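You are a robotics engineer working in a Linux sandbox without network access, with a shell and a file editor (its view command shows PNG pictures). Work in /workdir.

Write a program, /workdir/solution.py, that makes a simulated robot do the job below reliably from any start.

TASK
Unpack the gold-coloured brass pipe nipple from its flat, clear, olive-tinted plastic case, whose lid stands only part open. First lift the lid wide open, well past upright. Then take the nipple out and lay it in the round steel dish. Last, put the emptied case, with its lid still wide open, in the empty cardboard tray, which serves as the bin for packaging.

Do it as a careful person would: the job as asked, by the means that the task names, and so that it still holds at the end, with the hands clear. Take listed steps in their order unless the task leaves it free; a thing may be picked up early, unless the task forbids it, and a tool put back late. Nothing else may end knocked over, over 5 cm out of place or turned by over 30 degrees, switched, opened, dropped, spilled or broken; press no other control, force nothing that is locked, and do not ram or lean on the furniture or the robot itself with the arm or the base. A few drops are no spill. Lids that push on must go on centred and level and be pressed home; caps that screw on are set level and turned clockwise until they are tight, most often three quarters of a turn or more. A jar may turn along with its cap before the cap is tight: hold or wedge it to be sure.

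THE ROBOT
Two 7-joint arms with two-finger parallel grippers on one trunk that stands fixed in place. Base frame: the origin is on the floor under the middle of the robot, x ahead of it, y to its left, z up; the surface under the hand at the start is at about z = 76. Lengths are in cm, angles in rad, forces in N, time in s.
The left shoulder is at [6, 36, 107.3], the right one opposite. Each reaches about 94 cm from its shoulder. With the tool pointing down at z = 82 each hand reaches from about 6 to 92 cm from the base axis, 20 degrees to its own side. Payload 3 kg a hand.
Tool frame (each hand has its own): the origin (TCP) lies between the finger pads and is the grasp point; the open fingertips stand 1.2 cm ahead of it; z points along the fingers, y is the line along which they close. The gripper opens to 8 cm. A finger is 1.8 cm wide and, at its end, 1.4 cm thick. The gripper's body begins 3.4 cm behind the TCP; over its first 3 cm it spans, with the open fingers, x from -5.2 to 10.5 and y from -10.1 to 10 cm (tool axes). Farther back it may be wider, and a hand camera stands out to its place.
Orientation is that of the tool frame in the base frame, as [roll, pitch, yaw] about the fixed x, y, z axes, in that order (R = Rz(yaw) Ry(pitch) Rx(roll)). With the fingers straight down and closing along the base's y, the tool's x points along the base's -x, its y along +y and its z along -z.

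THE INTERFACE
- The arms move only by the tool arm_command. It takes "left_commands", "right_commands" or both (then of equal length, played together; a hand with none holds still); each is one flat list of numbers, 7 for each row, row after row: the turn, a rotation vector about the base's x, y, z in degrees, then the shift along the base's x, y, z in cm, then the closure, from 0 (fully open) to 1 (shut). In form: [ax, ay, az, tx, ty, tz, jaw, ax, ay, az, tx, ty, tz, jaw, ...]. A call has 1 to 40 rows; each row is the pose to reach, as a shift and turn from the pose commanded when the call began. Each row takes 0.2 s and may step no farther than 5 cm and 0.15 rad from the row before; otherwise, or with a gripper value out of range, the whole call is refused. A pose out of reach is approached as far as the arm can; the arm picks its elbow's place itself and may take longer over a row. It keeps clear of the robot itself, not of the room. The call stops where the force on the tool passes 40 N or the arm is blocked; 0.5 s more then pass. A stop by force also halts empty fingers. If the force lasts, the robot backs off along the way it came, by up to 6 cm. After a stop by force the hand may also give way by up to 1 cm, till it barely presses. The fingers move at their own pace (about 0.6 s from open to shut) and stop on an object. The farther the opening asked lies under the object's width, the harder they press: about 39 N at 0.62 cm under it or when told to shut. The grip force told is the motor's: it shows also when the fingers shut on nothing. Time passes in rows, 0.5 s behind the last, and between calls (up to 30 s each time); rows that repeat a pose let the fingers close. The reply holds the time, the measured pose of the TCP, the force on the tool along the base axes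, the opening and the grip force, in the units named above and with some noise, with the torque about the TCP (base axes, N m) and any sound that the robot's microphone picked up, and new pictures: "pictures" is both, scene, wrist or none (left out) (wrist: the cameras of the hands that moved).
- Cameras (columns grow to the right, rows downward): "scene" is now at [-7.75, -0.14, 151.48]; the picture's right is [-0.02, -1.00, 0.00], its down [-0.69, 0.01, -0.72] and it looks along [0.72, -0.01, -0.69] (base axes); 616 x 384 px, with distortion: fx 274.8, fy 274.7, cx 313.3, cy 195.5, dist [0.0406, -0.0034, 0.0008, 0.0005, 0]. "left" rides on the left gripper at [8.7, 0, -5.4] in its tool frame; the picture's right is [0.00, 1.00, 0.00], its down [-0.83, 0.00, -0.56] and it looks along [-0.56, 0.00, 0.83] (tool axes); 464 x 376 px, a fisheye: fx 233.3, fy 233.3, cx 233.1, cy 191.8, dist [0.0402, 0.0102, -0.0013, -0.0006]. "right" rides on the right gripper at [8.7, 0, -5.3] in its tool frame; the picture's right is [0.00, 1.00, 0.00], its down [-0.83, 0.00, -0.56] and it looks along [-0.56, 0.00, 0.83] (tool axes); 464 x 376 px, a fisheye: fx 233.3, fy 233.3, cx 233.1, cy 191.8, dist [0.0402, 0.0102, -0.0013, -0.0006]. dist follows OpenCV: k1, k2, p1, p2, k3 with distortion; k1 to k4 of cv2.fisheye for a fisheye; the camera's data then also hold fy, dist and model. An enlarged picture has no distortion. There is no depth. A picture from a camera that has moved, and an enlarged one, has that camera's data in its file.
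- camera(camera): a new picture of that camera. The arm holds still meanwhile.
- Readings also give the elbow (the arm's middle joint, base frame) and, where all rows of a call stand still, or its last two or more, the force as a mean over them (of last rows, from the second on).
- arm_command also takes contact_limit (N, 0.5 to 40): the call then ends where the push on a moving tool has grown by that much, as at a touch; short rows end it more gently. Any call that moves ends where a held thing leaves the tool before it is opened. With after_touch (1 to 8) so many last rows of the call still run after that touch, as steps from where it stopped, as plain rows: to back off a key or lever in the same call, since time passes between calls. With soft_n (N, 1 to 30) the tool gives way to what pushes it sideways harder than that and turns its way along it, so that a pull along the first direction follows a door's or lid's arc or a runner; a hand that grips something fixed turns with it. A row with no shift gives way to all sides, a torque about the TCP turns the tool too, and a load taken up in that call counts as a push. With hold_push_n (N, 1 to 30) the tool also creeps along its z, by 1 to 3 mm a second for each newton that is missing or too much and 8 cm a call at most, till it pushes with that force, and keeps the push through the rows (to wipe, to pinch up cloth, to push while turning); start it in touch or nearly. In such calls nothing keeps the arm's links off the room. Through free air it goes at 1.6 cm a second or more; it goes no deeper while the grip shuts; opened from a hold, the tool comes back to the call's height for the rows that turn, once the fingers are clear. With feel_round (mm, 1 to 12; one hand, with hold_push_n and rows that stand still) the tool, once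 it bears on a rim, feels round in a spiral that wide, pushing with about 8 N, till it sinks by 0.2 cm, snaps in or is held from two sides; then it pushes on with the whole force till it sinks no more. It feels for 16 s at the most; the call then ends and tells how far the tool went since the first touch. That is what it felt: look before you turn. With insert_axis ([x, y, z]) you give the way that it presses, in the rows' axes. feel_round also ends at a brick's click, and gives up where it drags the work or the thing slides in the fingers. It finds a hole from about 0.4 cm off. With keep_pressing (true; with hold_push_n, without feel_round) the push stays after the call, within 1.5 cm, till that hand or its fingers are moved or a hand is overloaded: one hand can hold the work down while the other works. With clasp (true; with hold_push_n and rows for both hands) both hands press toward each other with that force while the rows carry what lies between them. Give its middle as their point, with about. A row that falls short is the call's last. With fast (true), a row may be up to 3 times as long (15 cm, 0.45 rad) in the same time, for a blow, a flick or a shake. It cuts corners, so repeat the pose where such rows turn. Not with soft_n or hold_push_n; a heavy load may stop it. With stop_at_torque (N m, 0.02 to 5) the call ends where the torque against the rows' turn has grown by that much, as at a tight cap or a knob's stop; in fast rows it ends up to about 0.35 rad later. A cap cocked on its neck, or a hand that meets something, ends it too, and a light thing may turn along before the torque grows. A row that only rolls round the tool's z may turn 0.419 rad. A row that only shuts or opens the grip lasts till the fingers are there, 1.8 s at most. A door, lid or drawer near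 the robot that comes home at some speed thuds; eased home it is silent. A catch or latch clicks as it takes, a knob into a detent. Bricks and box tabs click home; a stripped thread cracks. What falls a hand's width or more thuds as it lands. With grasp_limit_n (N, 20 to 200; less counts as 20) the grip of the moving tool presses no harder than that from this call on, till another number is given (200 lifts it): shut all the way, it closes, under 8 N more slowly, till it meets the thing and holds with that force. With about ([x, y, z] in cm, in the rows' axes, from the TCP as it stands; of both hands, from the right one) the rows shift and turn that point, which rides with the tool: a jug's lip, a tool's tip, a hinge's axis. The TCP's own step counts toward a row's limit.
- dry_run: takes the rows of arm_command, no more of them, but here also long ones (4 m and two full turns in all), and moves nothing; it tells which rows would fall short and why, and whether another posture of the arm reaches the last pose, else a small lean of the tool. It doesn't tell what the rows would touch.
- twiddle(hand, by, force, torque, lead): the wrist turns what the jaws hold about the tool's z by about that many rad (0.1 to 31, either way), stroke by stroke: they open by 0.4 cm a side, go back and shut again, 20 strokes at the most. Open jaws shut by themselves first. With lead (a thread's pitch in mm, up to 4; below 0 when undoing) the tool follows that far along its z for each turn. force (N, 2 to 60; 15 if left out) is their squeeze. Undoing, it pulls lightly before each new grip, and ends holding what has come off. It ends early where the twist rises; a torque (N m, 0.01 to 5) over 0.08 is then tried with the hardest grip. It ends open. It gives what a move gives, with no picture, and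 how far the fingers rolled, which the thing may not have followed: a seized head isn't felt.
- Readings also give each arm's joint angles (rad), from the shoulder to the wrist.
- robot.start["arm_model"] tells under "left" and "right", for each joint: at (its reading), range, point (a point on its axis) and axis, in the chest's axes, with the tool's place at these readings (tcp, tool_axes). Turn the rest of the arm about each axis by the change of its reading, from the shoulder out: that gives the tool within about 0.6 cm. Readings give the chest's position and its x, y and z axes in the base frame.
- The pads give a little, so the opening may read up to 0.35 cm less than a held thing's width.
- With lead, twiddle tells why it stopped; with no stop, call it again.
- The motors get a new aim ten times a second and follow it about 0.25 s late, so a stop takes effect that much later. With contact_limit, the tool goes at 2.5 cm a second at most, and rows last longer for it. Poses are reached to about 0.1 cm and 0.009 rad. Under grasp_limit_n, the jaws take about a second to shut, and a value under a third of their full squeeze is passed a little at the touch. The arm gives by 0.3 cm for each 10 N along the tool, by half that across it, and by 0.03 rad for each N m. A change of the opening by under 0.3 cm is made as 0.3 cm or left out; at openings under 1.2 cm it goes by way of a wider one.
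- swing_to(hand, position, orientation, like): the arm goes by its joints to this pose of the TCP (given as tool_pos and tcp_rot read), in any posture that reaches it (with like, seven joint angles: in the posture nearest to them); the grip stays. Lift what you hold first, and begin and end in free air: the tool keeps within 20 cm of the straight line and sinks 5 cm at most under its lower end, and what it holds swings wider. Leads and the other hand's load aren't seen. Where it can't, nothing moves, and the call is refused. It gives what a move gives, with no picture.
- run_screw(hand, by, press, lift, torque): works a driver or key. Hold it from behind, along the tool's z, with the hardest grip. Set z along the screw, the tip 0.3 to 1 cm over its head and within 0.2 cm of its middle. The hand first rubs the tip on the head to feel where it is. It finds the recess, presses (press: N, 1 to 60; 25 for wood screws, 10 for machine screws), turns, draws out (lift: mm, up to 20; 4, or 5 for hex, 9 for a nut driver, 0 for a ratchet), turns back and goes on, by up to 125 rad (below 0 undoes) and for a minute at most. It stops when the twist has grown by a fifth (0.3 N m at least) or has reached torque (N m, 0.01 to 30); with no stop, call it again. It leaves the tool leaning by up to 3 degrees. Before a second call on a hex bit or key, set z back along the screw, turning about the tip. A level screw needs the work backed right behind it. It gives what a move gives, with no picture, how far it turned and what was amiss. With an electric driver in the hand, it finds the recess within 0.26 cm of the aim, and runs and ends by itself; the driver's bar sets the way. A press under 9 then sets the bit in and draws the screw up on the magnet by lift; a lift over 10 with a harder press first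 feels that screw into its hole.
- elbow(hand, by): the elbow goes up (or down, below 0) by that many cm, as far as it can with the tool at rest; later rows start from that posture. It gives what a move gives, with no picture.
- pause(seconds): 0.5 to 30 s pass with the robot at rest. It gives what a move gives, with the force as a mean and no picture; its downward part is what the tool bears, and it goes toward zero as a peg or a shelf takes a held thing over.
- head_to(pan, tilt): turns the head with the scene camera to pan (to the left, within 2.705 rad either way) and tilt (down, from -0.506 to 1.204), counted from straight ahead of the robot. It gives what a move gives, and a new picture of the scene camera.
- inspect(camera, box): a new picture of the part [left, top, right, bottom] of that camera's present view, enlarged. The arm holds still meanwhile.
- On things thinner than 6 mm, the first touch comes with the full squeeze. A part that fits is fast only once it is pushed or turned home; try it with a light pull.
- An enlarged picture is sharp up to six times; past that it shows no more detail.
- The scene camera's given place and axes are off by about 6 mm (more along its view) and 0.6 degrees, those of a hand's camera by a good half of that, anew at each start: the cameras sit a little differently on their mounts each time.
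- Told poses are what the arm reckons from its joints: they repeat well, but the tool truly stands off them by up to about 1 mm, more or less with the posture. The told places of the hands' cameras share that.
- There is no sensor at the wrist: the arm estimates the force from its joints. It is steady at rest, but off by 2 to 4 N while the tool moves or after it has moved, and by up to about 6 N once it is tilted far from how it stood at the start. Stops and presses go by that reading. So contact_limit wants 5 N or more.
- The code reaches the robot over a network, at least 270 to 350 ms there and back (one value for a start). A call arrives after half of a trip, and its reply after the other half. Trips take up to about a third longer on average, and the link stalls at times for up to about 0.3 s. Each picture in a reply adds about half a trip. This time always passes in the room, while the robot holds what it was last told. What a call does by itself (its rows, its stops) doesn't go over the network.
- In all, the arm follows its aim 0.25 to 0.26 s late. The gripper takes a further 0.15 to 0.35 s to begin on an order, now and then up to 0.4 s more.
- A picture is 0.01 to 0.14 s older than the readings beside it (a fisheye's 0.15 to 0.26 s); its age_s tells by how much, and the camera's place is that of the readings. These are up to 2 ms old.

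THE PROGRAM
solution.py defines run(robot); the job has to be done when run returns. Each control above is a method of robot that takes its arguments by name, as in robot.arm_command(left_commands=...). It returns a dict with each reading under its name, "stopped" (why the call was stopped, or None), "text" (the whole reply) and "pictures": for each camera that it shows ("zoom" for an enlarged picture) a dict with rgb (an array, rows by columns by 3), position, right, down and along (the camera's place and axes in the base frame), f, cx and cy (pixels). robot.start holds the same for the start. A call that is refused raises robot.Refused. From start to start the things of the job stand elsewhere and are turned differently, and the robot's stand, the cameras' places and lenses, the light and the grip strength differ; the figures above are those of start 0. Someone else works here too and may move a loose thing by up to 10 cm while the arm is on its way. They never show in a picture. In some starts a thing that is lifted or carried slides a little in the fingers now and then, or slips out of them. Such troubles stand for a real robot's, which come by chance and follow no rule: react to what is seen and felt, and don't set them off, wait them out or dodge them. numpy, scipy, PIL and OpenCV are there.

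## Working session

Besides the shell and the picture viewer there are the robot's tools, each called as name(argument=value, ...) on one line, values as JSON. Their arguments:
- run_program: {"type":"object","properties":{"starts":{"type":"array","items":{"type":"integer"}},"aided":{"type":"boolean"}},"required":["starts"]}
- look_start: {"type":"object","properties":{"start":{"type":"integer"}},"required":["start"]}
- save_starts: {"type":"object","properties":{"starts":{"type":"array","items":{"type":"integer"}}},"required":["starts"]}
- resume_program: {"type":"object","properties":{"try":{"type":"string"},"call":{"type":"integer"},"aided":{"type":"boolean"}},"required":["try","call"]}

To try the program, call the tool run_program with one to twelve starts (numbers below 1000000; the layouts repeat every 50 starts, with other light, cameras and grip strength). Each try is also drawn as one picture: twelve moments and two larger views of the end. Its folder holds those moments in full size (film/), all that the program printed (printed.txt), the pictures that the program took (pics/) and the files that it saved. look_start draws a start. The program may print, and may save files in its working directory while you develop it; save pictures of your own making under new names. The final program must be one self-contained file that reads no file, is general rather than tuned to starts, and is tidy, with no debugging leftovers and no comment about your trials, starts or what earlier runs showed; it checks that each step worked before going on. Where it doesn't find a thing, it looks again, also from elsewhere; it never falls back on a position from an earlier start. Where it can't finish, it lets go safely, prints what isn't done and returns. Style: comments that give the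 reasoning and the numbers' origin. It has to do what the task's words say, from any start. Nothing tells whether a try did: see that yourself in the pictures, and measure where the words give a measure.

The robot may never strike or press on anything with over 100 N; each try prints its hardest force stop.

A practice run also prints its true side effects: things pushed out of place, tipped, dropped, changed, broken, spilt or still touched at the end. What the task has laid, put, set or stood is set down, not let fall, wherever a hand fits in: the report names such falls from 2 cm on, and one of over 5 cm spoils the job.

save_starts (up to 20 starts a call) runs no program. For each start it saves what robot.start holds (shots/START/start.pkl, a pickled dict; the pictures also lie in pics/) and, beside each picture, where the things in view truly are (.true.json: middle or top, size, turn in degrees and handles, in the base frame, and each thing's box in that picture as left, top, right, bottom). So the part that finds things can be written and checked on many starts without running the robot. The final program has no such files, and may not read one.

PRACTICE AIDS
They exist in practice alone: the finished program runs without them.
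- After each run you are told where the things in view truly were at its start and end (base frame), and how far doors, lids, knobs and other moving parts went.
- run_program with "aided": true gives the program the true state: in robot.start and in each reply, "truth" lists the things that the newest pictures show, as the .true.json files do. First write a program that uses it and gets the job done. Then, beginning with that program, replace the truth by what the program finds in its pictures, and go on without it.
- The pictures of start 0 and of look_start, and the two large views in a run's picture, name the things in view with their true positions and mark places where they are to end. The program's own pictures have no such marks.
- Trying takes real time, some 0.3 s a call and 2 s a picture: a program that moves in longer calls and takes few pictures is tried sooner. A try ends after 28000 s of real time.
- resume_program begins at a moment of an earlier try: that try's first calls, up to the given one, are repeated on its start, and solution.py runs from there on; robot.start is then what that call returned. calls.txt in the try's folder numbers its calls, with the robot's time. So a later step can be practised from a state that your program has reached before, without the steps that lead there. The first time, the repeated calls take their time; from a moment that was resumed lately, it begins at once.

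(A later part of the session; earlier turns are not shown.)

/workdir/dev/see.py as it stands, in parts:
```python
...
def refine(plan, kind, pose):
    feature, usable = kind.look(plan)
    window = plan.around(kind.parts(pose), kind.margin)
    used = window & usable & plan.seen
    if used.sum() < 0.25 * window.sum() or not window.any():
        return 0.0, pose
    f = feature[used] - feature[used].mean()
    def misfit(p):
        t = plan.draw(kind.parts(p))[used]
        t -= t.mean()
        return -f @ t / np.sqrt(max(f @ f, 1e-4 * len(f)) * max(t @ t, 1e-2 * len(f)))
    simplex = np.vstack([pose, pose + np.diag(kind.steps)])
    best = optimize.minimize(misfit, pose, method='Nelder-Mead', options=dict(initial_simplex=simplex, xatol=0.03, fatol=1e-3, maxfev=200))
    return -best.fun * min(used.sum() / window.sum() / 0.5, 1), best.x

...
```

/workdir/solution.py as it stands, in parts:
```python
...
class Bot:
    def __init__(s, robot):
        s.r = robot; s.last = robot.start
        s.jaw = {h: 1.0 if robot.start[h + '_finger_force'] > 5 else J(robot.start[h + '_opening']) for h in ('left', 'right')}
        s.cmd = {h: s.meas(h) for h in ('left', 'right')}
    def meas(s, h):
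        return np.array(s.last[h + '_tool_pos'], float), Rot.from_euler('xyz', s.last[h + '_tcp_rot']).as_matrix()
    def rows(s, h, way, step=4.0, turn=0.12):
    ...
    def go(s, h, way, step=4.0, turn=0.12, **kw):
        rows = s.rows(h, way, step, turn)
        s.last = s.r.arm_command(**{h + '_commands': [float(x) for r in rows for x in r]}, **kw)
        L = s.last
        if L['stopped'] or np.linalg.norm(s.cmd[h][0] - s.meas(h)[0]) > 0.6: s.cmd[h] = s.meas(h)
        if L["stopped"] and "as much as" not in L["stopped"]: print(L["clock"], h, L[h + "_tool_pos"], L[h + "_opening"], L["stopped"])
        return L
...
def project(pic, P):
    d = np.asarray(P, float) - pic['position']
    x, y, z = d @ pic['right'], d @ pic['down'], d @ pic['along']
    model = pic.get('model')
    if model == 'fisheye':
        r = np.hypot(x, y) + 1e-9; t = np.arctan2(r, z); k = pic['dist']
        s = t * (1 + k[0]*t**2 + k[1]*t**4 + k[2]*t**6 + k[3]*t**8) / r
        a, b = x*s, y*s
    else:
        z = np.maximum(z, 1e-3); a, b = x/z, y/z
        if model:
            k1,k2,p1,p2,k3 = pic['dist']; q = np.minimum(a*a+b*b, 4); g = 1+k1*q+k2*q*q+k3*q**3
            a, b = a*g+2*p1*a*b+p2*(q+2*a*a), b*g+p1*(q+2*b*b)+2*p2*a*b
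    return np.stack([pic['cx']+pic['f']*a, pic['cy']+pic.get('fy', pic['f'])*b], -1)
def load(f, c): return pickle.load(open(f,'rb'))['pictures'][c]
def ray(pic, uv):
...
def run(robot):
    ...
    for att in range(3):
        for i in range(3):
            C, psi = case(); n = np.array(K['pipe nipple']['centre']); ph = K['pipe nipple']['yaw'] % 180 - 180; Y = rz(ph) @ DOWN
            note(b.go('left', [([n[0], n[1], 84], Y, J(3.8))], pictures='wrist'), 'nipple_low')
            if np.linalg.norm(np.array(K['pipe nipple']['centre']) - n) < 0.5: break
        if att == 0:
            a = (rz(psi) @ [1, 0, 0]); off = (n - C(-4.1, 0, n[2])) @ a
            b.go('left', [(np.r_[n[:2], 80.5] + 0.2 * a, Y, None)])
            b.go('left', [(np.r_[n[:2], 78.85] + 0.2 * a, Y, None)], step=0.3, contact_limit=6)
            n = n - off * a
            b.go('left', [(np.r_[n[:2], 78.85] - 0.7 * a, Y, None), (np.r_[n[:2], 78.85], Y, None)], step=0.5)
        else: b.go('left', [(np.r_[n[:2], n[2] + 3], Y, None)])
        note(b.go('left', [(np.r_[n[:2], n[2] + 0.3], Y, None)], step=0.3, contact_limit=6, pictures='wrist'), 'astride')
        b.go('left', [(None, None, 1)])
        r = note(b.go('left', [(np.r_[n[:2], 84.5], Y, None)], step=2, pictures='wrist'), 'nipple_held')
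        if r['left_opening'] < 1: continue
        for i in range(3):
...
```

```bash
cd /workdir && cat > dev/sol.py <<'E'
"""Open the clear case, lay its brass nipple in the steel dish and bin the empty case.

Seeing: a picture is redrawn as a top view of the bench, and a simple drawing of the wanted
thing is moved over it till both agree. The head camera finds things; a hand camera measures
them again just before each touch, since they may have been moved meanwhile.
Doing: every step is "look whether it is done, and if not, do it", so a miss or a slip just
leads to another look and another attempt. Whatever ends in a touch is done by feel.

Lengths are in cm and angles in degrees. A pose is [x, y, yaw] on the bench, and a height
counts from the bench top.
"""
import cv2
import numpy as np
from scipy import fft, optimize
from scipy.spatial.transform import Rotation

# The robot, from its description.
BENCH = 76.0
FINGERS_DOWN = np.diag([-1.0, 1.0, -1.0])
FULL_OPENING = 8.0
TIP = 1.2                # the fingertips stand this far beyond the TCP
HALF_FINGER = 0.9
MAX_ROWS = 40
ROW_TURN = 7.0           # a row may turn 8.6 degrees
TOUCH = 7.0              # N; the force estimate is up to 4 N off in motion

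# Heights of the TCP.
PARK = 29.0              # the head sees the bench under the arms
OVERVIEW = 22.0          # the hand camera has the whole tray in view
CARRY = 9.0              # a load hangs 1.7 lower and clears the rims of dish (4.2) and tray (5.7)

ATTEMPTS = 5


class Setback(Exception):
    """This attempt failed, but another may work."""


class Unfinished(Exception):
    """The job cannot be completed."""


# ---------------------------------------------------------------------------- geometry

def turn_z(yaw):
    return Rotation.from_euler('z', yaw, degrees=True).as_matrix()


def wrap(angle, period):
    return (angle + period / 2) % period - period / 2


def place(pose, points):
    """Points given in a thing's own axes, in the base frame."""
    return np.asarray(points, float) @ turn_z(pose[2]).T + [pose[0], pose[1], BENCH]


def box(xs, ys, zs):
    return np.array([(x, y, z) for x in xs for y in ys for z in zs], float)


def ring(radius, z, corners):
    t = np.linspace(0, 2 * np.pi, corners, endpoint=False)
    return np.c_[radius * np.cos(t), radius * np.sin(t), np.full(corners, z)]


def project(pic, points):
    """Pixels of base-frame points. The head's tangential distortion, under a pixel, is left out."""
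    offset = np.asarray(points, float) - pic['position']
    x, y, z = offset @ pic['right'], offset @ pic['down'], offset @ pic['along']
    if pic.get('model') == 'fisheye':
        r = np.hypot(x, y) + 1e-9
        t = np.arctan2(r, z)
        gain = t * np.polyval([*pic['dist'][::-1], 1], t * t) / r
    else:
        z = np.maximum(z, 1e-3)
        k1, k2 = pic['dist'][:2] if pic.get('model') else (0, 0)
        gain = np.polyval([k2, k1, 1], np.minimum((x * x + y * y) / (z * z), 4)) / z
    return np.stack([pic['cx'] + pic['f'] * x * gain,
                     pic['cy'] + pic.get('fy', pic['f']) * y * gain], -1)


def fill_hull(canvas, pixels, tone):
    """Paint the convex hull of the pixels, to a sixteenth of a pixel."""
    hull = cv2.convexHull(np.round(pixels * 16).astype(np.int32))
    cv2.fillConvexPoly(canvas, hull, int(255 * tone), cv2.LINE_AA, 4)


# ---------------------------------------------------------------------------- seeing

class Plan:
    """A picture redrawn as a top view, true to scale at one height over the bench.

    Colours are log ratios, counted from those of the bench that fills most of the view,
    so that neither the light nor a camera's colour cast matters.
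    """

    def __init__(self, pic, middle, half, cell, height):
        self.eye, self.cell, self.z = np.asarray(pic['position']), cell, BENCH + height
        self.corner = np.asarray(middle[:2]) - half
        counts = np.ceil(2 * np.broadcast_to(half, 2) / cell)
        x, y = np.meshgrid(*(c + cell * np.arange(n) for c, n in zip(self.corner, counts)))
        pixels = project(pic, np.dstack([x, y, np.full_like(x, self.z)])).astype(np.float32)

        size = np.array(pic['rgb'].shape[1::-1])
        self.seen = ((pixels > 2) & (pixels < size - 3)).all(-1)
        if pic.get('model') == 'fisheye':
            # The fingers fill the lowest third of a hand's picture, and its corners are black.
            self.seen &= pixels[..., 1] < 0.65 * size[1]
            self.seen &= np.linalg.norm(pixels - size / 2, axis=-1) < 0.54 * size[0]
        self.seen &= self.draw([(points, 1) for points in pic['in_the_way']]) == 0

        smooth = cv2.GaussianBlur(pic['rgb'].astype(np.float32), (0, 0), 1)
        rgb = cv2.remap(smooth, pixels, None, cv2.INTER_LINEAR)
        self.glare, self.dark = rgb.min(-1) > 225, rgb.max(-1) < 25    # these have no colour
        r, g, b = np.log(rgb + 4).transpose(2, 0, 1)
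        self.olive = self.level(2 * g - r - b, 50)
        self.yellow = self.level(r - b, 50)
        self.bright = self.level((r + g + b) / 3, 50)
        self.red = self.level(r - g, 20)    # the tray may fill more than half of the view

    def level(self, values, percent):
        return values - np.percentile(values[self.seen], percent) if self.seen.any() else values

    def draw(self, parts):
        """How convex parts, each (corners, tone), look in this plan; later ones cover earlier."""
        canvas = np.zeros(self.seen.shape, np.uint8)
        for points, tone in parts:
            rays = points - self.eye
            stretch = (self.z - self.eye[2]) / np.minimum(rays[:, 2:], -1)
            fill_hull(canvas, (self.eye[:2] + rays[:, :2] * stretch - self.corner) / self.cell, tone)
        return canvas.astype(np.float32) / 255

    def widen(self, mask, by):
        distance = cv2.distanceTransform((~mask).astype(np.uint8), cv2.DIST_L2, 3)
        return distance * self.cell <= by

    def window(self, parts, margin):
        return self.widen(self.draw([(points, 1) for points, _ in parts]) > 0, margin)


def correlation(n, f, ff, d, dd, fd):
    """Correlation of a feature f and a drawing d from their sums over n cells.

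    The floors under the variances keep a blank patch from matching by its noise.
    """
    n = np.maximum(n, 1)
    spreads = np.maximum(ff - f * f / n, 1e-4 * n) * np.maximum(dd - d * d / n, 1e-2 * n)
    return (fd - f * d / n) / np.sqrt(spreads)


class Thing:
    """Something on the bench that is found by matching a drawing of it to a plan.

    A kind of thing gives:
      feature(plan)  what sets it off from the bench, and where that can be trusted
      parts(pose)    how it looks in that feature
      level, reach   the height of its plan, and the room that it takes round its origin
      margin         how much bare bench round it is matched too
      guesses        the rest of the pose, after x and y, from which a search starts
      likely, sure   the least match near its known place, and anywhere on the bench
    """
    pose = None
    steps = (0.4, 0.4, 4)    # first steps of the fine fit

    def above(self, height):
        return place(self.pose, (0, 0, height))

    def own(self, point):
        """A base-frame point in this thing's own axes."""
        return (point - place(self.pose, (0, 0, 0))) @ turn_z(self.pose[2])

    def track(self, pic, spread=15):
        """Find it again near its known place: 10 for a move, 5 for the head camera's error."""
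        score, pose = self.match(pic, self.pose[:2], spread)
        if score >= self.likely:
            self.pose = pose
        return score >= self.likely

    def discover(self, looks):
        """Take the best match in several looks, each (picture, middle, spread), if it is sure."""
        score, pose = max((self.match(*look) for look in looks), key=lambda found: found[0])
        if score >= self.sure:
            self.pose = pose
        return score >= self.sure

    def match(self, pic, middle, spread):
        """The best (score, pose) within the spread of the middle, coarse to fine."""
        cell = self.reach / 40
        plan = Plan(pic, middle, spread + self.reach, cell, self.level)
        poses = [np.r_[middle, guess] for guess in self.guesses]
        # The second round draws it where the first found it, and so in the right perspective.
        for keep in (6, 3):
            poses = self.slide(plan, poses, middle, spread)[:keep]
        _, pose = max((self.refine(plan, pose) for pose in poses), key=lambda found: found[0])
        return self.refine(Plan(pic, pose, self.reach, cell / 3, self.level), pose)

    def slide(self, plan, poses, middle, spread):
        """Each pose shifted to where it matches best, the best first; all shifts at once by FFT."""
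        feature, trusted = self.feature(plan)
        used = (trusted & plan.seen).astype(np.float32)
        shape = [fft.next_fast_len(n, True) for n in used.shape]
        shifts_y, shifts_x = (plan.cell * fft.fftfreq(n, 1 / n) for n in shape)
        image = [fft.rfft2(used * feature ** k, shape) for k in range(3)]
        found = []
        for pose in poses:
            parts = self.parts(pose)
            drawn, window = plan.draw(parts), plan.window(parts, self.margin)
            model = [fft.rfft2(window * drawn ** k, shape).conj() for k in range(3)]
            sums = [fft.irfft2(image[i] * model[j], shape)
                    for i, j in ((0, 0), (1, 0), (2, 0), (0, 1), (0, 2), (1, 1))]
            score = correlation(*sums) * self.credit(sums[0], window)
            xs, ys = pose[0] + shifts_x, pose[1] + shifts_y
            score *= np.outer(abs(ys - middle[1]) <= spread, abs(xs - middle[0]) <= spread)
            row, column = np.unravel_index(score.argmax(), shape)
            found.append((score.max(), np.r_[xs[column], ys[row], pose[2:]]))
        return [pose for _, pose in sorted(found, key=lambda one: -one[0])]

    def refine(self, plan, start):
        feature, trusted = self.feature(plan)
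        window = plan.window(self.parts(start), self.margin)
        used = window & trusted & plan.seen
        f = feature[used].astype(float)

        def misfit(pose):
            d = plan.draw(self.parts(pose))[used].astype(float)
            return -correlation(len(f), f.sum(), f @ f, d.sum(), d @ d, f @ d)

        simplex = np.vstack([start, start + np.diag(self.steps)])
        best = optimize.minimize(misfit, start, method='Nelder-Mead', options=dict(
            initial_simplex=simplex, xatol=0.03, fatol=1e-3, maxfev=200))
        return -best.fun * self.credit(len(f), window), best.x

    @staticmethod
    def credit(cells_used, window):
        """A match counts for less when under half of the thing is in sight."""
        return np.minimum(2 * cells_used / max(window.sum(), 1), 1)


class Case(Thing):
    """Origin: the middle of the hinge, x toward the lid. The pose ends with the lid's angle.

    The sizes and the places of the lid's prints are measured in top views of the case.
    """
    name = 'case'
    DEPTH, LENGTH, HINGE = 8.2, 17.4, 1.4    # of each half; the walls end at the hinge's height
    PANEL = 0.7                              # the lid's panel lies this far behind its edges
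    level, reach, margin = 1.0, 14, 1.5
    guesses = [(yaw, lid) for yaw in range(0, 360, 15) for lid in (70, 120, 165)]
    steps = (0.4, 0.4, 4, 8)
    likely, sure = 0.65, 0.7

    @property
    def wide_open(self):
        return self.pose[3] > 150    # its stop is at 170

    def above(self, height):
        return place(self.pose, (-self.DEPTH / 2, 0, height))

    def feature(self, plan):
        # The plastic tints whatever lies under it: by 0.06 in the floor, 0.12 in walls and lid,
        # and over 0.2 in the prints. Brass and red cloth would swamp that.
        brass = (plan.yellow > 0.4) & (plan.olive > 0.15) & (plan.bright < -0.3)
        swamped = plan.glare | plan.dark | brass | (plan.red > 0.5)
        return np.clip(plan.olive, -0.04, 0.25), ~plan.widen(swamped, 0.4)

    def parts(self, pose):
        ends, sides = (-self.LENGTH / 2, self.LENGTH / 2), (0.1 - self.DEPTH, -0.1)
        up = (0, self.HINGE)
        base = [(box(sides, ends, up), 0.25)]
        base += [(box([x], ends, up), 0.45) for x in sides]
        base += [(box(sides, [y], up), 0.45) for y in ends]

        # In the lid's axes: away from the hinge, along it, and toward the lid's outside.
        panel = [self.PANEL]
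        lid = [(box((0.1, self.DEPTH - 0.1), ends, (0, 0.9)), 0.55),
               (box((0.6, 6.7), (-3.35, -1.8), panel), 1.0),    # green label
               (box((3.2, 6.0), (-7.4, -5.0), panel), 1.0),     # yellow square
               (box((0.6, 1.1), (-7.1, -3.4), panel), 0.9)]     # yellow hook
        pliers = [(3.5, -0.3, 0), (1.9, 3.9, 0), (2.4, 6.8, 0), (4.6, 6.8, 0), (4.9, 3.9, 0)]
        pen = ring(0.25, self.PANEL, 4)
        lid += [(np.vstack([pen + pliers[i - 1], pen + pliers[i]]), 0.9) for i in range(5)]
        t = np.radians(np.clip(pose[3], 0, 180))
        swing = np.array([(-np.cos(t), 0, np.sin(t)), (0, 1, 0), (np.sin(t), 0, np.cos(t))])
        lid = [(points @ swing + (0, 0, self.HINGE), tone) for points, tone in lid]
        return [(place(pose, points), tone) for points, tone in base + lid]

    def lid_path(self):
        """Places of the TCP along which shut fingers swing the lid round its hinge.

        Up to upright, the fingers' side bears on the lid's edge, with the tips 2 below it.
        Then the tips bear on the panel, 6.3 from the hinge, and stop just short of the lid's
        stop. The path begins 2.5 clear of the lid.
        """
        path = []
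        for t in np.radians(np.linspace(self.pose[3], 168, 10)):
            cos, sin = np.cos(t), np.sin(t)
            if cos > 0:
                x, z = -self.DEPTH * cos, max(self.DEPTH * sin - 2, 0)
            else:
                x, z = self.PANEL * sin - 6.3 * cos, self.PANEL * cos + 6.3 * sin
            path.append((x - HALF_FINGER, 0, self.HINGE + z + TIP))
        return place(self.pose, [np.subtract(path[0], (2.5, 0, 0)), *path])

    def room_shift(self, point, direction):
        """How far to go along a direction for the most room between the walls; 0 outside them."""
        offset = (self.own(point) + (self.DEPTH / 2, 0, 0))[:2]
        if (abs(offset) > (self.DEPTH / 2, self.LENGTH / 2)).any():
            return 0.0
        # Each axis counts by the play that fingers round the nipple have along it.
        play = np.array([0.75, 5.5])
        way = (direction @ turn_z(self.pose[2]))[:2] / play
        return -(offset / play) @ way / (way @ way)


class Nipple(Thing):
    """Origin: its middle, x along it. Two tapered threads and a hexagon, 2.3 to 2.7 across."""
    name = 'nipple'
    level, reach, margin = 1.35, 10, 1.5
    guesses = [(yaw,) for yaw in range(0, 180, 15)]
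    likely, sure = 0.68, 0.72

    def feature(self, plan):
        # Brass is both olive (0.25) and yellow (0.5); cardboard and the prints are only one.
        brass = np.minimum(plan.olive / 0.25, plan.yellow / 0.5)
        return np.clip(brass, 0.15, 1), np.ones_like(plan.seen)

    def parts(self, pose):
        def rod(radius, length):
            ends = np.vstack([ring(radius, -length / 2, 12), ring(radius, length / 2, 12)])
            return place(pose, ends[:, ::-1] + (0, 0, self.level))

        # The blank rod asks for bare room past both ends, which a wooden handle does not have.
        return [(rod(0.5, 15), 0), (np.vstack([rod(0.75, 7.4), rod(0.95, 2.3)]), 1),
                (rod(1.15, 2.2), 1)]


class Dish(Thing):
    """Origin: its middle. Its floor mirrors the lamps, so it is a bright disc in a dark ring."""
    name = 'dish'
    RADIUS = 6.4    # of the floor
    level, reach, margin = 0.5, 12, 0
    guesses = [(0,)]
    likely, sure = 0.45, 0.45

    def feature(self, plan):
        # Only the edge is used, as the hand's shadow may fall on the floor.
        edges = plan.bright - cv2.GaussianBlur(plan.bright, (0, 0), 0.8 / plan.cell)
        return np.tanh(edges / 0.1), ~plan.widen(plan.yellow > 0.3, 1.0)

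    def parts(self, pose):
        return [(place(pose, ring(self.RADIUS + more, self.level, 32)), tone)
                for more, tone in ((1, 0), (0, 1), (-1, 0.6))]


class Tray(Thing):
    """Origin: its middle, x across it. Only a tray of this size with a bare floor is sure."""
    name = 'tray'
    HALF, HEIGHT = np.array([12.5, 16.5]), 5.5    # at the rim; the floor is 0.5 less all round
    level, reach, margin = 3.0, 27, 3.0
    guesses = [(yaw,) for yaw in range(0, 180, 15)]
    likely, sure = 0.65, 0.88

    def feature(self, plan):
        # Cardboard is 0.16 to 0.35 redder than the bench; red cloth is over 1.
        return np.clip((plan.red - 0.04) / 0.12, 0, 1), ~plan.widen(plan.dark | (plan.red > 0.7), 0.8)

    def parts(self, pose):
        x, y = self.HALF
        rim = box((-x, x), (-y, y), [self.HEIGHT])
        floor = box((0.5 - x, x - 0.5), (0.5 - y, y - 0.5), [0])
        return [(place(pose, np.vstack([rim, floor])), 1)]


# ---------------------------------------------------------------------------- the robot

class Hand:
    """One arm with its fingers pointing down, its camera and what it holds."""

    def __init__(self, robot, name):
        self.robot, self.name = robot, name
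        self.side = 1 if name == 'left' else -1
        self.load = None         # the thing held
        self.held_at = None      # the opening while it is held
        self.taken_from = None   # (TCP, yaw) where it was picked up
        self.camera_errors = []
        self.read(robot.start)
        self.width = self.opening
        self.calibrate(robot.start['pictures'][name])

    def read(self, reply):
        self.position = np.array(reply[self.name + '_tool_pos'], float)
        self.axes = Rotation.from_euler('xyz', reply[self.name + '_tcp_rot']).as_matrix()
        self.opening = reply[self.name + '_opening']
        self.yaw = self.easy_yaw(np.degrees(np.arctan2(-self.axes[1, 0], -self.axes[0, 0])), 360)

    def easy_yaw(self, yaw, period=180):
        """The equivalent yaw nearest the middle of the wrist's range (left: -170 to 55)."""
        middle = -57 * self.side
        return middle + wrap(yaw - middle, period)

    def tool_points(self, points):
        return self.position + points @ self.axes.T

    def move(self, *stops, width=None, step=4.0, limit=None):
        """Go through the stops, each (point, yaw). True if a touch of limit N ended the move."""
        self.width = self.width if width is None else width
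        poses, last = [], np.r_[self.position, self.yaw]
        for point, yaw in stops:
            goal = np.r_[point, yaw]
            count = max(np.linalg.norm((goal - last)[:3]) / step, abs(goal - last)[3] / ROW_TURN)
            poses.extend(np.linspace(last, goal, int(count) + 2)[1:])
            last = goal
        guard = {'contact_limit': limit} if limit else {}
        for first in range(0, len(poses), MAX_ROWS):
            rows = []
            for pose in poses[first:first + MAX_ROWS]:
                turn = Rotation.from_matrix(turn_z(pose[3]) @ FINGERS_DOWN @ self.axes.T)
                rows += [*turn.as_rotvec(degrees=True), *(pose[:3] - self.position),
                         self.closure()]
            stopped = self.command(rows, **guard)
            if stopped and limit:
                return True
            if stopped:
                raise Setback(f'the {self.name} hand was stopped: {stopped}')
        if np.linalg.norm(self.position - last[:3]) > 1.5:
            raise Setback(f'the {self.name} hand could not reach its goal')
        return False

    def closure(self):
        return np.clip(1 - self.width / FULL_OPENING, 0, 1)

    def command(self, rows, **options):
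        options[self.name + '_commands'] = [float(number) for number in rows]
        reply = self.robot.arm_command(**options)
        self.read(reply)
        # Fingers that have lost their load run on to the opening asked, 1 cm or more away.
        if self.load and abs(self.opening - self.held_at) > 0.7:
            raise Setback(f'the {self.unload().name} slipped from the fingers')
        return reply['stopped']

    def travel(self, point, yaw, width=None):
        """Go to a point, crossing the bench at the higher of both heights."""
        z = max(point[2], self.position[2])
        self.move((np.r_[self.position[:2], z], self.yaw), (np.r_[point[:2], z], yaw), (point, yaw),
                  width=width, step=3.0 if self.load else 4.0)

    def park(self):
        self.travel((50, 40 * self.side, BENCH + PARK), self.yaw if self.load else 0,
                    None if self.load else FULL_OPENING)

    def rise_to(self, height):
        self.move((np.r_[self.position[:2], max(BENCH + height, self.position[2])], self.yaw), step=2.0)

    def feel_down(self, height):
        """Sink slowly to a height, or till something is touched. Returns the height reached."""
        self.move((np.r_[self.position[:2], BENCH + height], self.yaw), step=0.25, limit=TOUCH)
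        return self.position[2] - BENCH

    def grip(self, width):
        self.width = width
        self.command([0, 0, 0, 0, 0, 0, self.closure()])

    def lift(self, thing, width, narrowest, widest):
        """Drive the fingers toward a width and, if the thing stops them as expected, lift it."""
        self.grip(width)
        if not narrowest < self.opening < widest:
            raise Setback(f'the fingers missed the {thing.name}')
        self.load, self.held_at, self.taken_from = thing, self.opening, (self.position, self.yaw)
        self.rise_to(CARRY)

    def set_down(self, highest):
        """Lower the load till it rests and let go, unless it catches on something too high."""
        if self.feel_down(TIP) > highest:
            raise Setback(f'the {self.load.name} met something on its way down')
        self.unload()
        # The fingers draw back by 1 each, whether they pressed inward or outward.
        self.grip(self.opening + 2 * np.sign(self.opening - self.width))
        self.rise_to(CARRY)

    def unload(self):
        """Note that the load has left the hand: it is to be looked for under it."""
        thing, self.load = self.load, None
        thing.pose[:2] += (self.position - thing.above(0))[:2]
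        return thing

    def look(self):
        """A picture from the hand at rest, with the camera's place corrected."""
        pic = dict(self.robot.camera(camera=self.name)['pictures'][self.name])
        if not self.load:
            self.calibrate(pic)
        if self.camera_errors:
            pic['position'] = pic['position'] + self.axes @ np.median(self.camera_errors, axis=0)
        held = self.tool_points(box((-4.5, 4.5), (-1.6, 1.6), (-1.2, 1.8)))    # round a nipple
        pic['in_the_way'] = [held] if self.load else []
        return pic

    def calibrate(self, pic):
        """Measure how far the camera is off its told place, from where it sees the finger pads.

        That can be 1 cm, more than the fingers' play in the case. The black pads' distance
        apart gives the error along the view, so they have to be open.
        """
        if self.opening < 3:
            return
        darkness = -np.log(cv2.GaussianBlur(pic['rgb'].max(-1).astype(np.float32), (0, 0), 1) + 20)
        slack = 30    # pixels, 1.5 cm at the pads
        middles, spots = [], []
        for side in (-1, 1):
            across = side * (self.opening / 2 + np.array([0.05, 0.85]))
            pad = self.tool_points(box((-0.8, 0.8), across, (-0.2, 1.15)))    # its visible part
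            outline = project(pic, pad)
            low, high = outline.min(0).astype(int) - 5, outline.max(0).astype(int) + 7
            drawn = np.zeros((high - low)[::-1], np.uint8)
            fill_hull(drawn, outline - low, 1)
            region = darkness[low[1] - slack:high[1] + slack, low[0] - slack:high[0] + slack]
            scores = cv2.matchTemplate(region, drawn.astype(np.float32), cv2.TM_CCOEFF_NORMED)
            _, score, _, corner = cv2.minMaxLoc(scores)
            if score < 0.75:    # something dark lies behind the pad
                return
            middles.append(pad.mean(0))
            spots.append(project(pic, pad.mean(0)) + corner - slack)
        fit = optimize.least_squares(
            lambda error: (project(pic, middles - self.axes @ error) - spots).ravel(), np.zeros(3))
        if abs(fit.fun).max() < 1.5:
            self.camera_errors.append(fit.x)

    def bulk(self):
        """The fingers, and the gripper with the wrist, as they stand in the head's view."""
        return [self.tool_points(box((-1.5, 1.5), (-5.5, 5.5), (-3.4, TIP))),
                self.tool_points(box((-6, 11), (-10.5, 10.5), (-35, -3.4)))]


class Head:
    """The scene camera, tilted down at the bench."""

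    def __init__(self, robot, hands):
        self.robot, self.hands = robot, hands
        self.whole = robot.head_to(pan=0.0, tilt=0.9)['pictures']['scene']
        self.error = np.zeros(3)

    def look(self, middle):
        """An enlarged picture of the bench within 40 of a point: a tray fits in wherever it is."""
        corners = place((*middle[:2], 0), box((-28, 28), (-42, 42), (0, 9)))
        pixels = np.clip(project(self.whole, corners), 0, self.whole['rgb'].shape[1::-1])
        part = [int(edge) for edge in (*pixels.min(0), *pixels.max(0))]
        pic = dict(self.robot.inspect(camera='scene', box=part)['pictures']['zoom'])
        pic['position'] = pic['position'] + self.error
        pic['in_the_way'] = [points for hand in self.hands for points in hand.bulk()]
        return pic

    def survey(self):
        """Three overlapping looks that cover the bench within the arms' reach."""
        return [(self.look((54, y)), (54, y), 27) for y in (42, 0, -42)]

    def calibrate(self, thing):
        """Make the head agree with a hand camera's fresh measurement of a thing."""
        score, pose = thing.match(self.look(thing.pose), thing.pose[:2], 5)
        if score >= thing.likely:
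            self.error[:2] += (thing.pose - pose)[:2]


# ---------------------------------------------------------------------------- the job

class Job:
    def __init__(self, robot):
        self.left, self.right = self.hands = Hand(robot, 'left'), Hand(robot, 'right')
        self.head = Head(robot, self.hands)
        self.case, self.nipple, self.dish, self.tray = Case(), Nipple(), Dish(), Tray()
        self.hand = self.left    # the one at work; the other is parked
        self.to_do = [('open the lid', self.lid_is_open, self.open_lid),
                      ('lay the nipple in the dish', self.nipple_is_in_dish, self.move_nipple),
                      ('put the open case in the tray', self.case_is_in_tray, self.move_case)]

    def do(self):
        self.search(self.case, self.dish, self.tray)
        while self.to_do:
            self.achieve(*self.to_do[0])
            self.to_do.pop(0)

    def achieve(self, aim, is_done, attempt):
        for attempts_left in range(ATTEMPTS, -1, -1):
            try:
                if not self.hand.load and is_done():
                    return
                if attempts_left:
                    attempt()
            except Setback as setback:
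                print(f'While trying to {aim}: {setback}.')
                self.hand.rise_to(CARRY)
        raise Unfinished(f'{ATTEMPTS} attempts failed')

    def withdraw(self):
        """Put back whatever is still held, and take the hands away."""
        if self.hand.load:
            point, yaw = self.hand.taken_from
            self.hand.travel(np.r_[point[:2], BENCH + CARRY], yaw)
            self.hand.set_down(highest=CARRY)
        self.hand.park()

    # Finding things.

    def use_hand_toward(self, target):
        """Work with the hand on whose side the target lies, as seen from the case."""
        if not self.hand.load:
            self.use(self.left if target.pose[1] > self.case.pose[1] else self.right)

    def use(self, hand):
        if hand is not self.hand:
            self.hand.park()
            self.hand = hand

    def search(self, *things):
        """Look all over the bench: with the head, then with each free hand from three places."""
        for hand in self.hands:
            hand.park()
        looks = self.head.survey()
        missing = [thing for thing in things if not thing.discover(looks)]
        for hand in self.hands:
            if missing and not hand.load:
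                looks = []
                for x, y in ((40, 45), (55, 35), (45, 5)):
                    hand.travel((x, y * hand.side, BENCH + PARK), 0)
                    looks.append((hand.look(), hand.position[:2], 27))
                hand.park()
                missing = [thing for thing in missing if not thing.discover(looks)]
        if missing:
            raise Unfinished('could not find the ' + ' or the '.join(t.name for t in missing))

    def line_up(self, thing, stand, width=None):
        """Go to stand(), a (point, yaw) by the thing, till a look from there confirms its place.

        Returns the picture. With the case in the fingers, the head has to do the looking.
        """
        hand = self.hand

        def look():
            return self.head.look(thing.pose) if hand.load is self.case else hand.look()

        for _ in range(ATTEMPTS):
            hand.travel(*stand(), width)
            pic = look()
            if thing.track(pic):
                point, yaw = stand()
                if np.linalg.norm(point - hand.position) < 2.5 and abs(yaw - hand.yaw) < 10:
                    return pic
            else:
                hand.rise_to(OVERVIEW)
                if not thing.track(look(), spread=25):
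                    self.search(thing)
        raise Setback(f'the {thing.name} was not seen twice in the same place')

    def overview(self, thing):
        """Look at a thing from high above, with the fingers open."""
        return self.line_up(thing, lambda: (thing.above(OVERVIEW), self.hand.yaw), FULL_OPENING)

    # The lid.

    def lid_is_open(self):
        # The fingers push with the camera on their side of the lid: only one wrist may turn so.
        yaw = wrap(self.case.pose[2], 360)
        if abs(yaw) > 45:
            self.use(self.left if yaw < 0 else self.right)
        else:
            self.use_hand_toward(self.dish)
        self.overview(self.case)
        return self.case.wide_open

    def open_lid(self):
        hand, case = self.hand, self.case

        def stand():    # the tips clear an upright lid, 9.6 high, by 1.7
            return np.r_[case.lid_path()[0, :2], BENCH + 12.5], hand.easy_yaw(case.pose[2], 360)

        self.line_up(case, stand, width=0)
        point, yaw = stand()
        hand.travel(point, yaw)
        # The lid gives way to far less than this limit, so a touch means something else.
        if hand.move(*((point, yaw) for point in case.lid_path()), step=0.5, limit=1.5 * TOUCH):
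            raise Setback('the fingers met something other than the lid')
        hand.rise_to(CARRY)

    # The nipple.

    def nipple_is_in_dish(self):
        nipple, dish = self.nipple, self.dish
        self.use_hand_toward(dish)
        if nipple.pose is None:
            nipple.pose = np.r_[self.case.above(0)[:2], 0]
        pic = self.overview(nipple)
        if np.linalg.norm(dish.own(nipple.above(0))) > 20:
            return False
        if not dish.track(pic):
            self.overview(dish)
        return np.linalg.norm(dish.own(nipple.above(0))) < dish.RADIUS

    def move_nipple(self):
        hand, dish = self.hand, self.dish
        if not hand.load:
            self.take_nipple()
        self.line_up(dish, lambda: (dish.above(CARRY), hand.yaw))
        hand.travel(dish.above(CARRY), hand.yaw)
        hand.set_down(highest=4.5)    # on the dish's floor the TCP is at 2.9, on its rim at 5.5

    def take_nipple(self):
        hand, nipple, case = self.hand, self.nipple, self.case

        def stand():
            return nipple.above(8), hand.easy_yaw(nipple.pose[2])

        case.track(self.line_up(nipple, stand, width=4.2))
        point, yaw = stand()
        hand.travel(point, yaw)

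        # The nipple lies too near a wall for a finger to fit between, but it stands 1.1 taller
        # than the walls. So the tips come astride it just above them and edge it to the middle,
        # going 0.4 too far for their own play. There, open by 3.4, they have 0.75 to each wall.
        over_walls = case.HINGE + 0.25 + TIP
        across = turn_z(yaw)[:, 1]
        shift = case.room_shift(point, across)
        if hand.feel_down(over_walls) > over_walls + 1.2:
            raise Setback('the fingers did not get astride the nipple')
        middle = hand.position + shift * across
        hand.move((middle + 0.4 * np.sign(shift) * across, yaw), (middle, yaw), width=3.4, step=0.4)

        hand.rise_to(hand.feel_down(TIP - 0.3) + 0.25)    # the tips just clear what it lies on
        hand.lift(nipple, 0, 1.5, 3.0)

    # The case.

    def case_is_in_tray(self):
        case, tray = self.case, self.tray
        self.use_hand_toward(tray)
        self.overview(case)
        if not case.wide_open or (abs(tray.own(case.above(0))[:2]) > tray.HALF + 10).any():
            return False
        self.overview(tray)
        depth, half = case.DEPTH, case.LENGTH / 2
        corners = place(case.pose, box((-depth, depth), (-half, half), [0]))
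        return (abs(tray.own(corners)[:, :2]) < tray.HALF).all()

    def move_case(self):
        case, tray = self.case, self.tray
        if not self.hand.load:
            if not case.wide_open:
                self.achieve('open the lid again', self.lid_is_open, self.open_lid)
                return
            # The held case will fill the hand's picture, so the head takes over the tray now.
            self.overview(tray)
            self.head.calibrate(tray)
            self.take_case()
        hand = self.hand
        point, yaw = hand.taken_from
        hinge = (place(case.pose, (0, 0, 0)) - point) @ turn_z(yaw)

        # The gripper, 20 long, has to dip into the tray too, so it goes in lengthways with the
        # open case under it centred. Its camera side, 10.5 out, needs 0.8 more room than that.
        def stand():
            yaw = hand.easy_yaw(tray.pose[2])
            return tray.above(CARRY) + turn_z(yaw) @ (0.8 - hinge[0], -hinge[1], 0), yaw

        self.line_up(tray, stand)
        hand.travel(*stand())
        hand.set_down(highest=3.5)    # on the tray's floor the TCP is at 2.1, on its rim at 7

    def take_case(self):
        """Spread the fingers against the long walls from inside.

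        The case is wider than the gripper opens, and a pinch on one thin wall lets it sag.
        """
        hand, case = self.hand, self.case

        def stand():
            return case.above(14), hand.easy_yaw(case.pose[2] + 90)

        self.line_up(case, stand, width=1.5)
        hand.travel(case.above(6), stand()[1])
        floor = hand.feel_down(TIP - 0.3)
        if floor > case.HINGE + TIP - 0.3:
            raise Setback('the fingers did not get inside the case')
        hand.rise_to(floor + 0.15)
        hand.lift(case, 6.2, 4.4, 5.5)    # 7.7 between the walls, less two fingers of 1.4


def run(robot):
    job = Job(robot)
    for phase in (job.do, job.withdraw):
        try:
            phase()
        except (Setback, Unfinished, robot.Refused) as trouble:
            print(f'Stopped: {trouble}.')
    if job.to_do:
        print('Not done: ' + '; '.join(aim for aim, _, _ in job.to_do) + '.')
    else:
        print('Done: the nipple lies in the dish and the open case in the tray.')
E
cat > dev/debug_tail.py <<'E'


# ======================= development wrapper (never part of the final file) =======================
import pickle, time
_run = run
_K = {}; _LOG = []; _TR = []; _CLK = [0]
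def _truth(name):
    try:
        if name == 'case':
            l = _K['clear pliers case lid']; return np.r_[l['pivot'][:2], _K['clear pliers case']['yaw'] - 180, l['now']]
        if name == 'nipple': t = _K['pipe nipple']; return np.r_[t['centre'][:2], t['yaw']]
        if name == 'dish': return np.r_[_K['dish_top']['top'][:2], 0]
        if name == 'tray': t = _K['sold tray_top']; return np.r_[t['top'][:2], t['yaw']]
    except KeyError: return None
_match = Thing.match
def _m(self, pic, middle, spread):
    t0 = time.time(); s, p = _match(self, pic, middle, spread); t = _truth(self.name); d = None
    if t is not None:
        d = p - t; d[2] = wrap(d[2], {'case': 360, 'dish': 1e-9}.get(self.name, 180))
    _TR.append(f"{_CLK[0]:.1f} SEE {self.name} {pic.get('model', 'zoom')} eye {np.round(pic['position'], 0)} spread {spread} score {s:.2f} pose {np.round(p, 1)} err {None if d is None else np.round(d, 2)} {time.time() - t0:.1f}s")
    _LOG.append(dict(name=self.name, pic=pic, middle=np.array(middle), spread=spread, score=s, pose=p.copy(), truth=t, clock=_CLK[0], all=dict(_K)))
    return s, p
Thing.match = _m
class _Spy:
    def __init__(s, r): s.r = r; s.start = r.start; s.Refused = r.Refused; s.note(r.start)
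    def note(s, rep):
        _CLK[0] = rep.get('clock', _CLK[0])
        for t in rep.get('truth', []): _K[t['name'] + ('_top' if 'top' in t else '')] = t
    def __getattr__(s, n):
        def call(**kw):
            if n == 'arm_command' and '_HOOK' in globals(): _HOOK(s, kw)
            rep = getattr(s.r, n)(**kw); s.note(rep)
            if n == 'arm_command':
                h = 'left' if 'left_commands' in kw else 'right'
                _TR.append(f"{_CLK[0]:.1f} {h} rows {len(kw[h + '_commands']) // 7} lim {kw.get('contact_limit')} -> {rep[h + '_tool_pos']} yaw {wrap(np.degrees(rep[h + '_tcp_rot'][2]) - 180, 360):.0f} op {rep[h + '_opening']} F {rep[h + '_wrist_force']} {(rep['stopped'] or '')[:90]} {rep.get('sound', '')}")
            return rep
        return call
def run(robot):
    np.set_printoptions(suppress=True)
    try: _run(_Spy(robot))
    finally:
        open('trace.txt', 'w').write('\n'.join(_TR) + '\n'); pickle.dump(_LOG, open('see.pkl', 'wb'))
E
cat dev/sol.py dev/debug_tail.py > solution.py && python -c "import solution" && wc -l dev/sol.py
```

```text
795 dev/sol.py
```

run_program(starts=[15], aided=true)

```text
start 15: the program ran to its end; ended at 140 s after 59 calls; force stops 0; side effects: none; picture: runs/010_start15/film.png
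truly, at the start (base frame, cm): clear pliers case lid middle [48.3, -5.0, 81.6], turned to 71.0 degrees (shut 0.0, open 170.0); pipe nipple middle [46.7, -5.1, 77.4], turned -90.0 degrees; dish top [46.5, 30.6, 77.4], turned -58.0 degrees; clear pliers case middle [44.8, -5.4, 76.7], turned -180.0 degrees; sold tray top [45.0, -38.0, 76.5], turned 0.0 degrees; sold tray middle [45.0, -38.0, 78.9], turned 0.0 degrees; coin middle [58.0, -24.0, 76.1], turned -90.0 degrees; lot ticket middle [63.0, -33.0, 76.0], turned -90.0 degrees; wire brush middle [70.0, 12.0, 78.0], turned 0.0 degrees; steel bench block middle [62.0, 25.0, 77.1], turned -90.0 degrees; machinist riser block middle [73.0, 25.0, 77.1], turned -90.0 degrees; spray bottle trigger middle [89.3, 37.0, 98.5], turned to -0.0 degrees (shut 0.0, open 20.0); loose impact socket middle [61.0, 39.0, 78.8], turned -90.0 degrees; steel parts dish middle [46.5, 30.6, 78.1], turned -58.0 degrees; chrome socket middle [70.0, 39.0, 78.0], turned -90.0 degrees; rubber stamp middle [81.0, -28.0, 79.9], turned -90.0 degrees
truly, at the end (base frame, cm): clear pliers case lid middle [45.9, -42.5, 77.9], turned to 170.0 degrees (shut 0.0, open 170.0); pipe nipple middle [46.3, 29.7, 78.6], turned -89.0 degrees; dish top [46.5, 30.6, 77.4], turned -58.0 degrees; clear pliers case middle [45.7, -34.3, 77.2], turned 89.0 degrees; sold tray top [45.0, -38.0, 76.5], turned 0.0 degrees; sold tray middle [45.0, -38.0, 78.8], turned 0.0 degrees; loose impact socket middle [61.0, 39.0, 78.8], turned -90.0 degrees; steel parts dish middle [46.5, 30.6, 78.1], turned -58.0 degrees; lot ticket middle [63.0, -33.0, 76.0], turned -90.0 degrees; chrome socket middle [70.0, 39.0, 78.0], turned -90.0 degrees; steel bench block middle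 [62.0, 25.0, 77.1], turned -90.0 degrees; oily rag middle [61.9, -58.3, 76.1], its own corners [[50.1, -46.3, 76.1], [50.0, -70.1, 76.1], [73.3, -70.6, 76.1], [74.0, -46.6, 76.1]], 100% lying open; pliers handle middle [70.6, 50.3, 77.0], turned to 0.8 degrees (shut 0.0, open 32.0); flat screwdriver middle [69.5, 59.0, 77.6], turned 0.0 degrees; combination pliers middle [69.4, 52.6, 76.9], turned 0.0 degrees; steel flat bar middle [40.0, -62.0, 76.4], turned -90.0 degrees
truly, parts that move: clear pliers case lid turns from 0 (shut) to 170 (open) degrees: 71 at the start, 71 to 170 on the way, 170 at the end; spray bottle trigger turns from 0 (shut) to 20 (open) degrees: -0 at the start, -0 to -0 on the way, -0 at the end; pliers handle turns from 0 (shut) to 32 (open) degrees: 0.8 at the start, 0.8 to 1.2 on the way, 0.8 at the end; oil sprayer trigger turns from 0 (shut) to 20 (open) degrees: -0 at the start, -0 to -0 on the way, -0 at the end
Done: the nipple lies in the dish and the open case in the tray.
```

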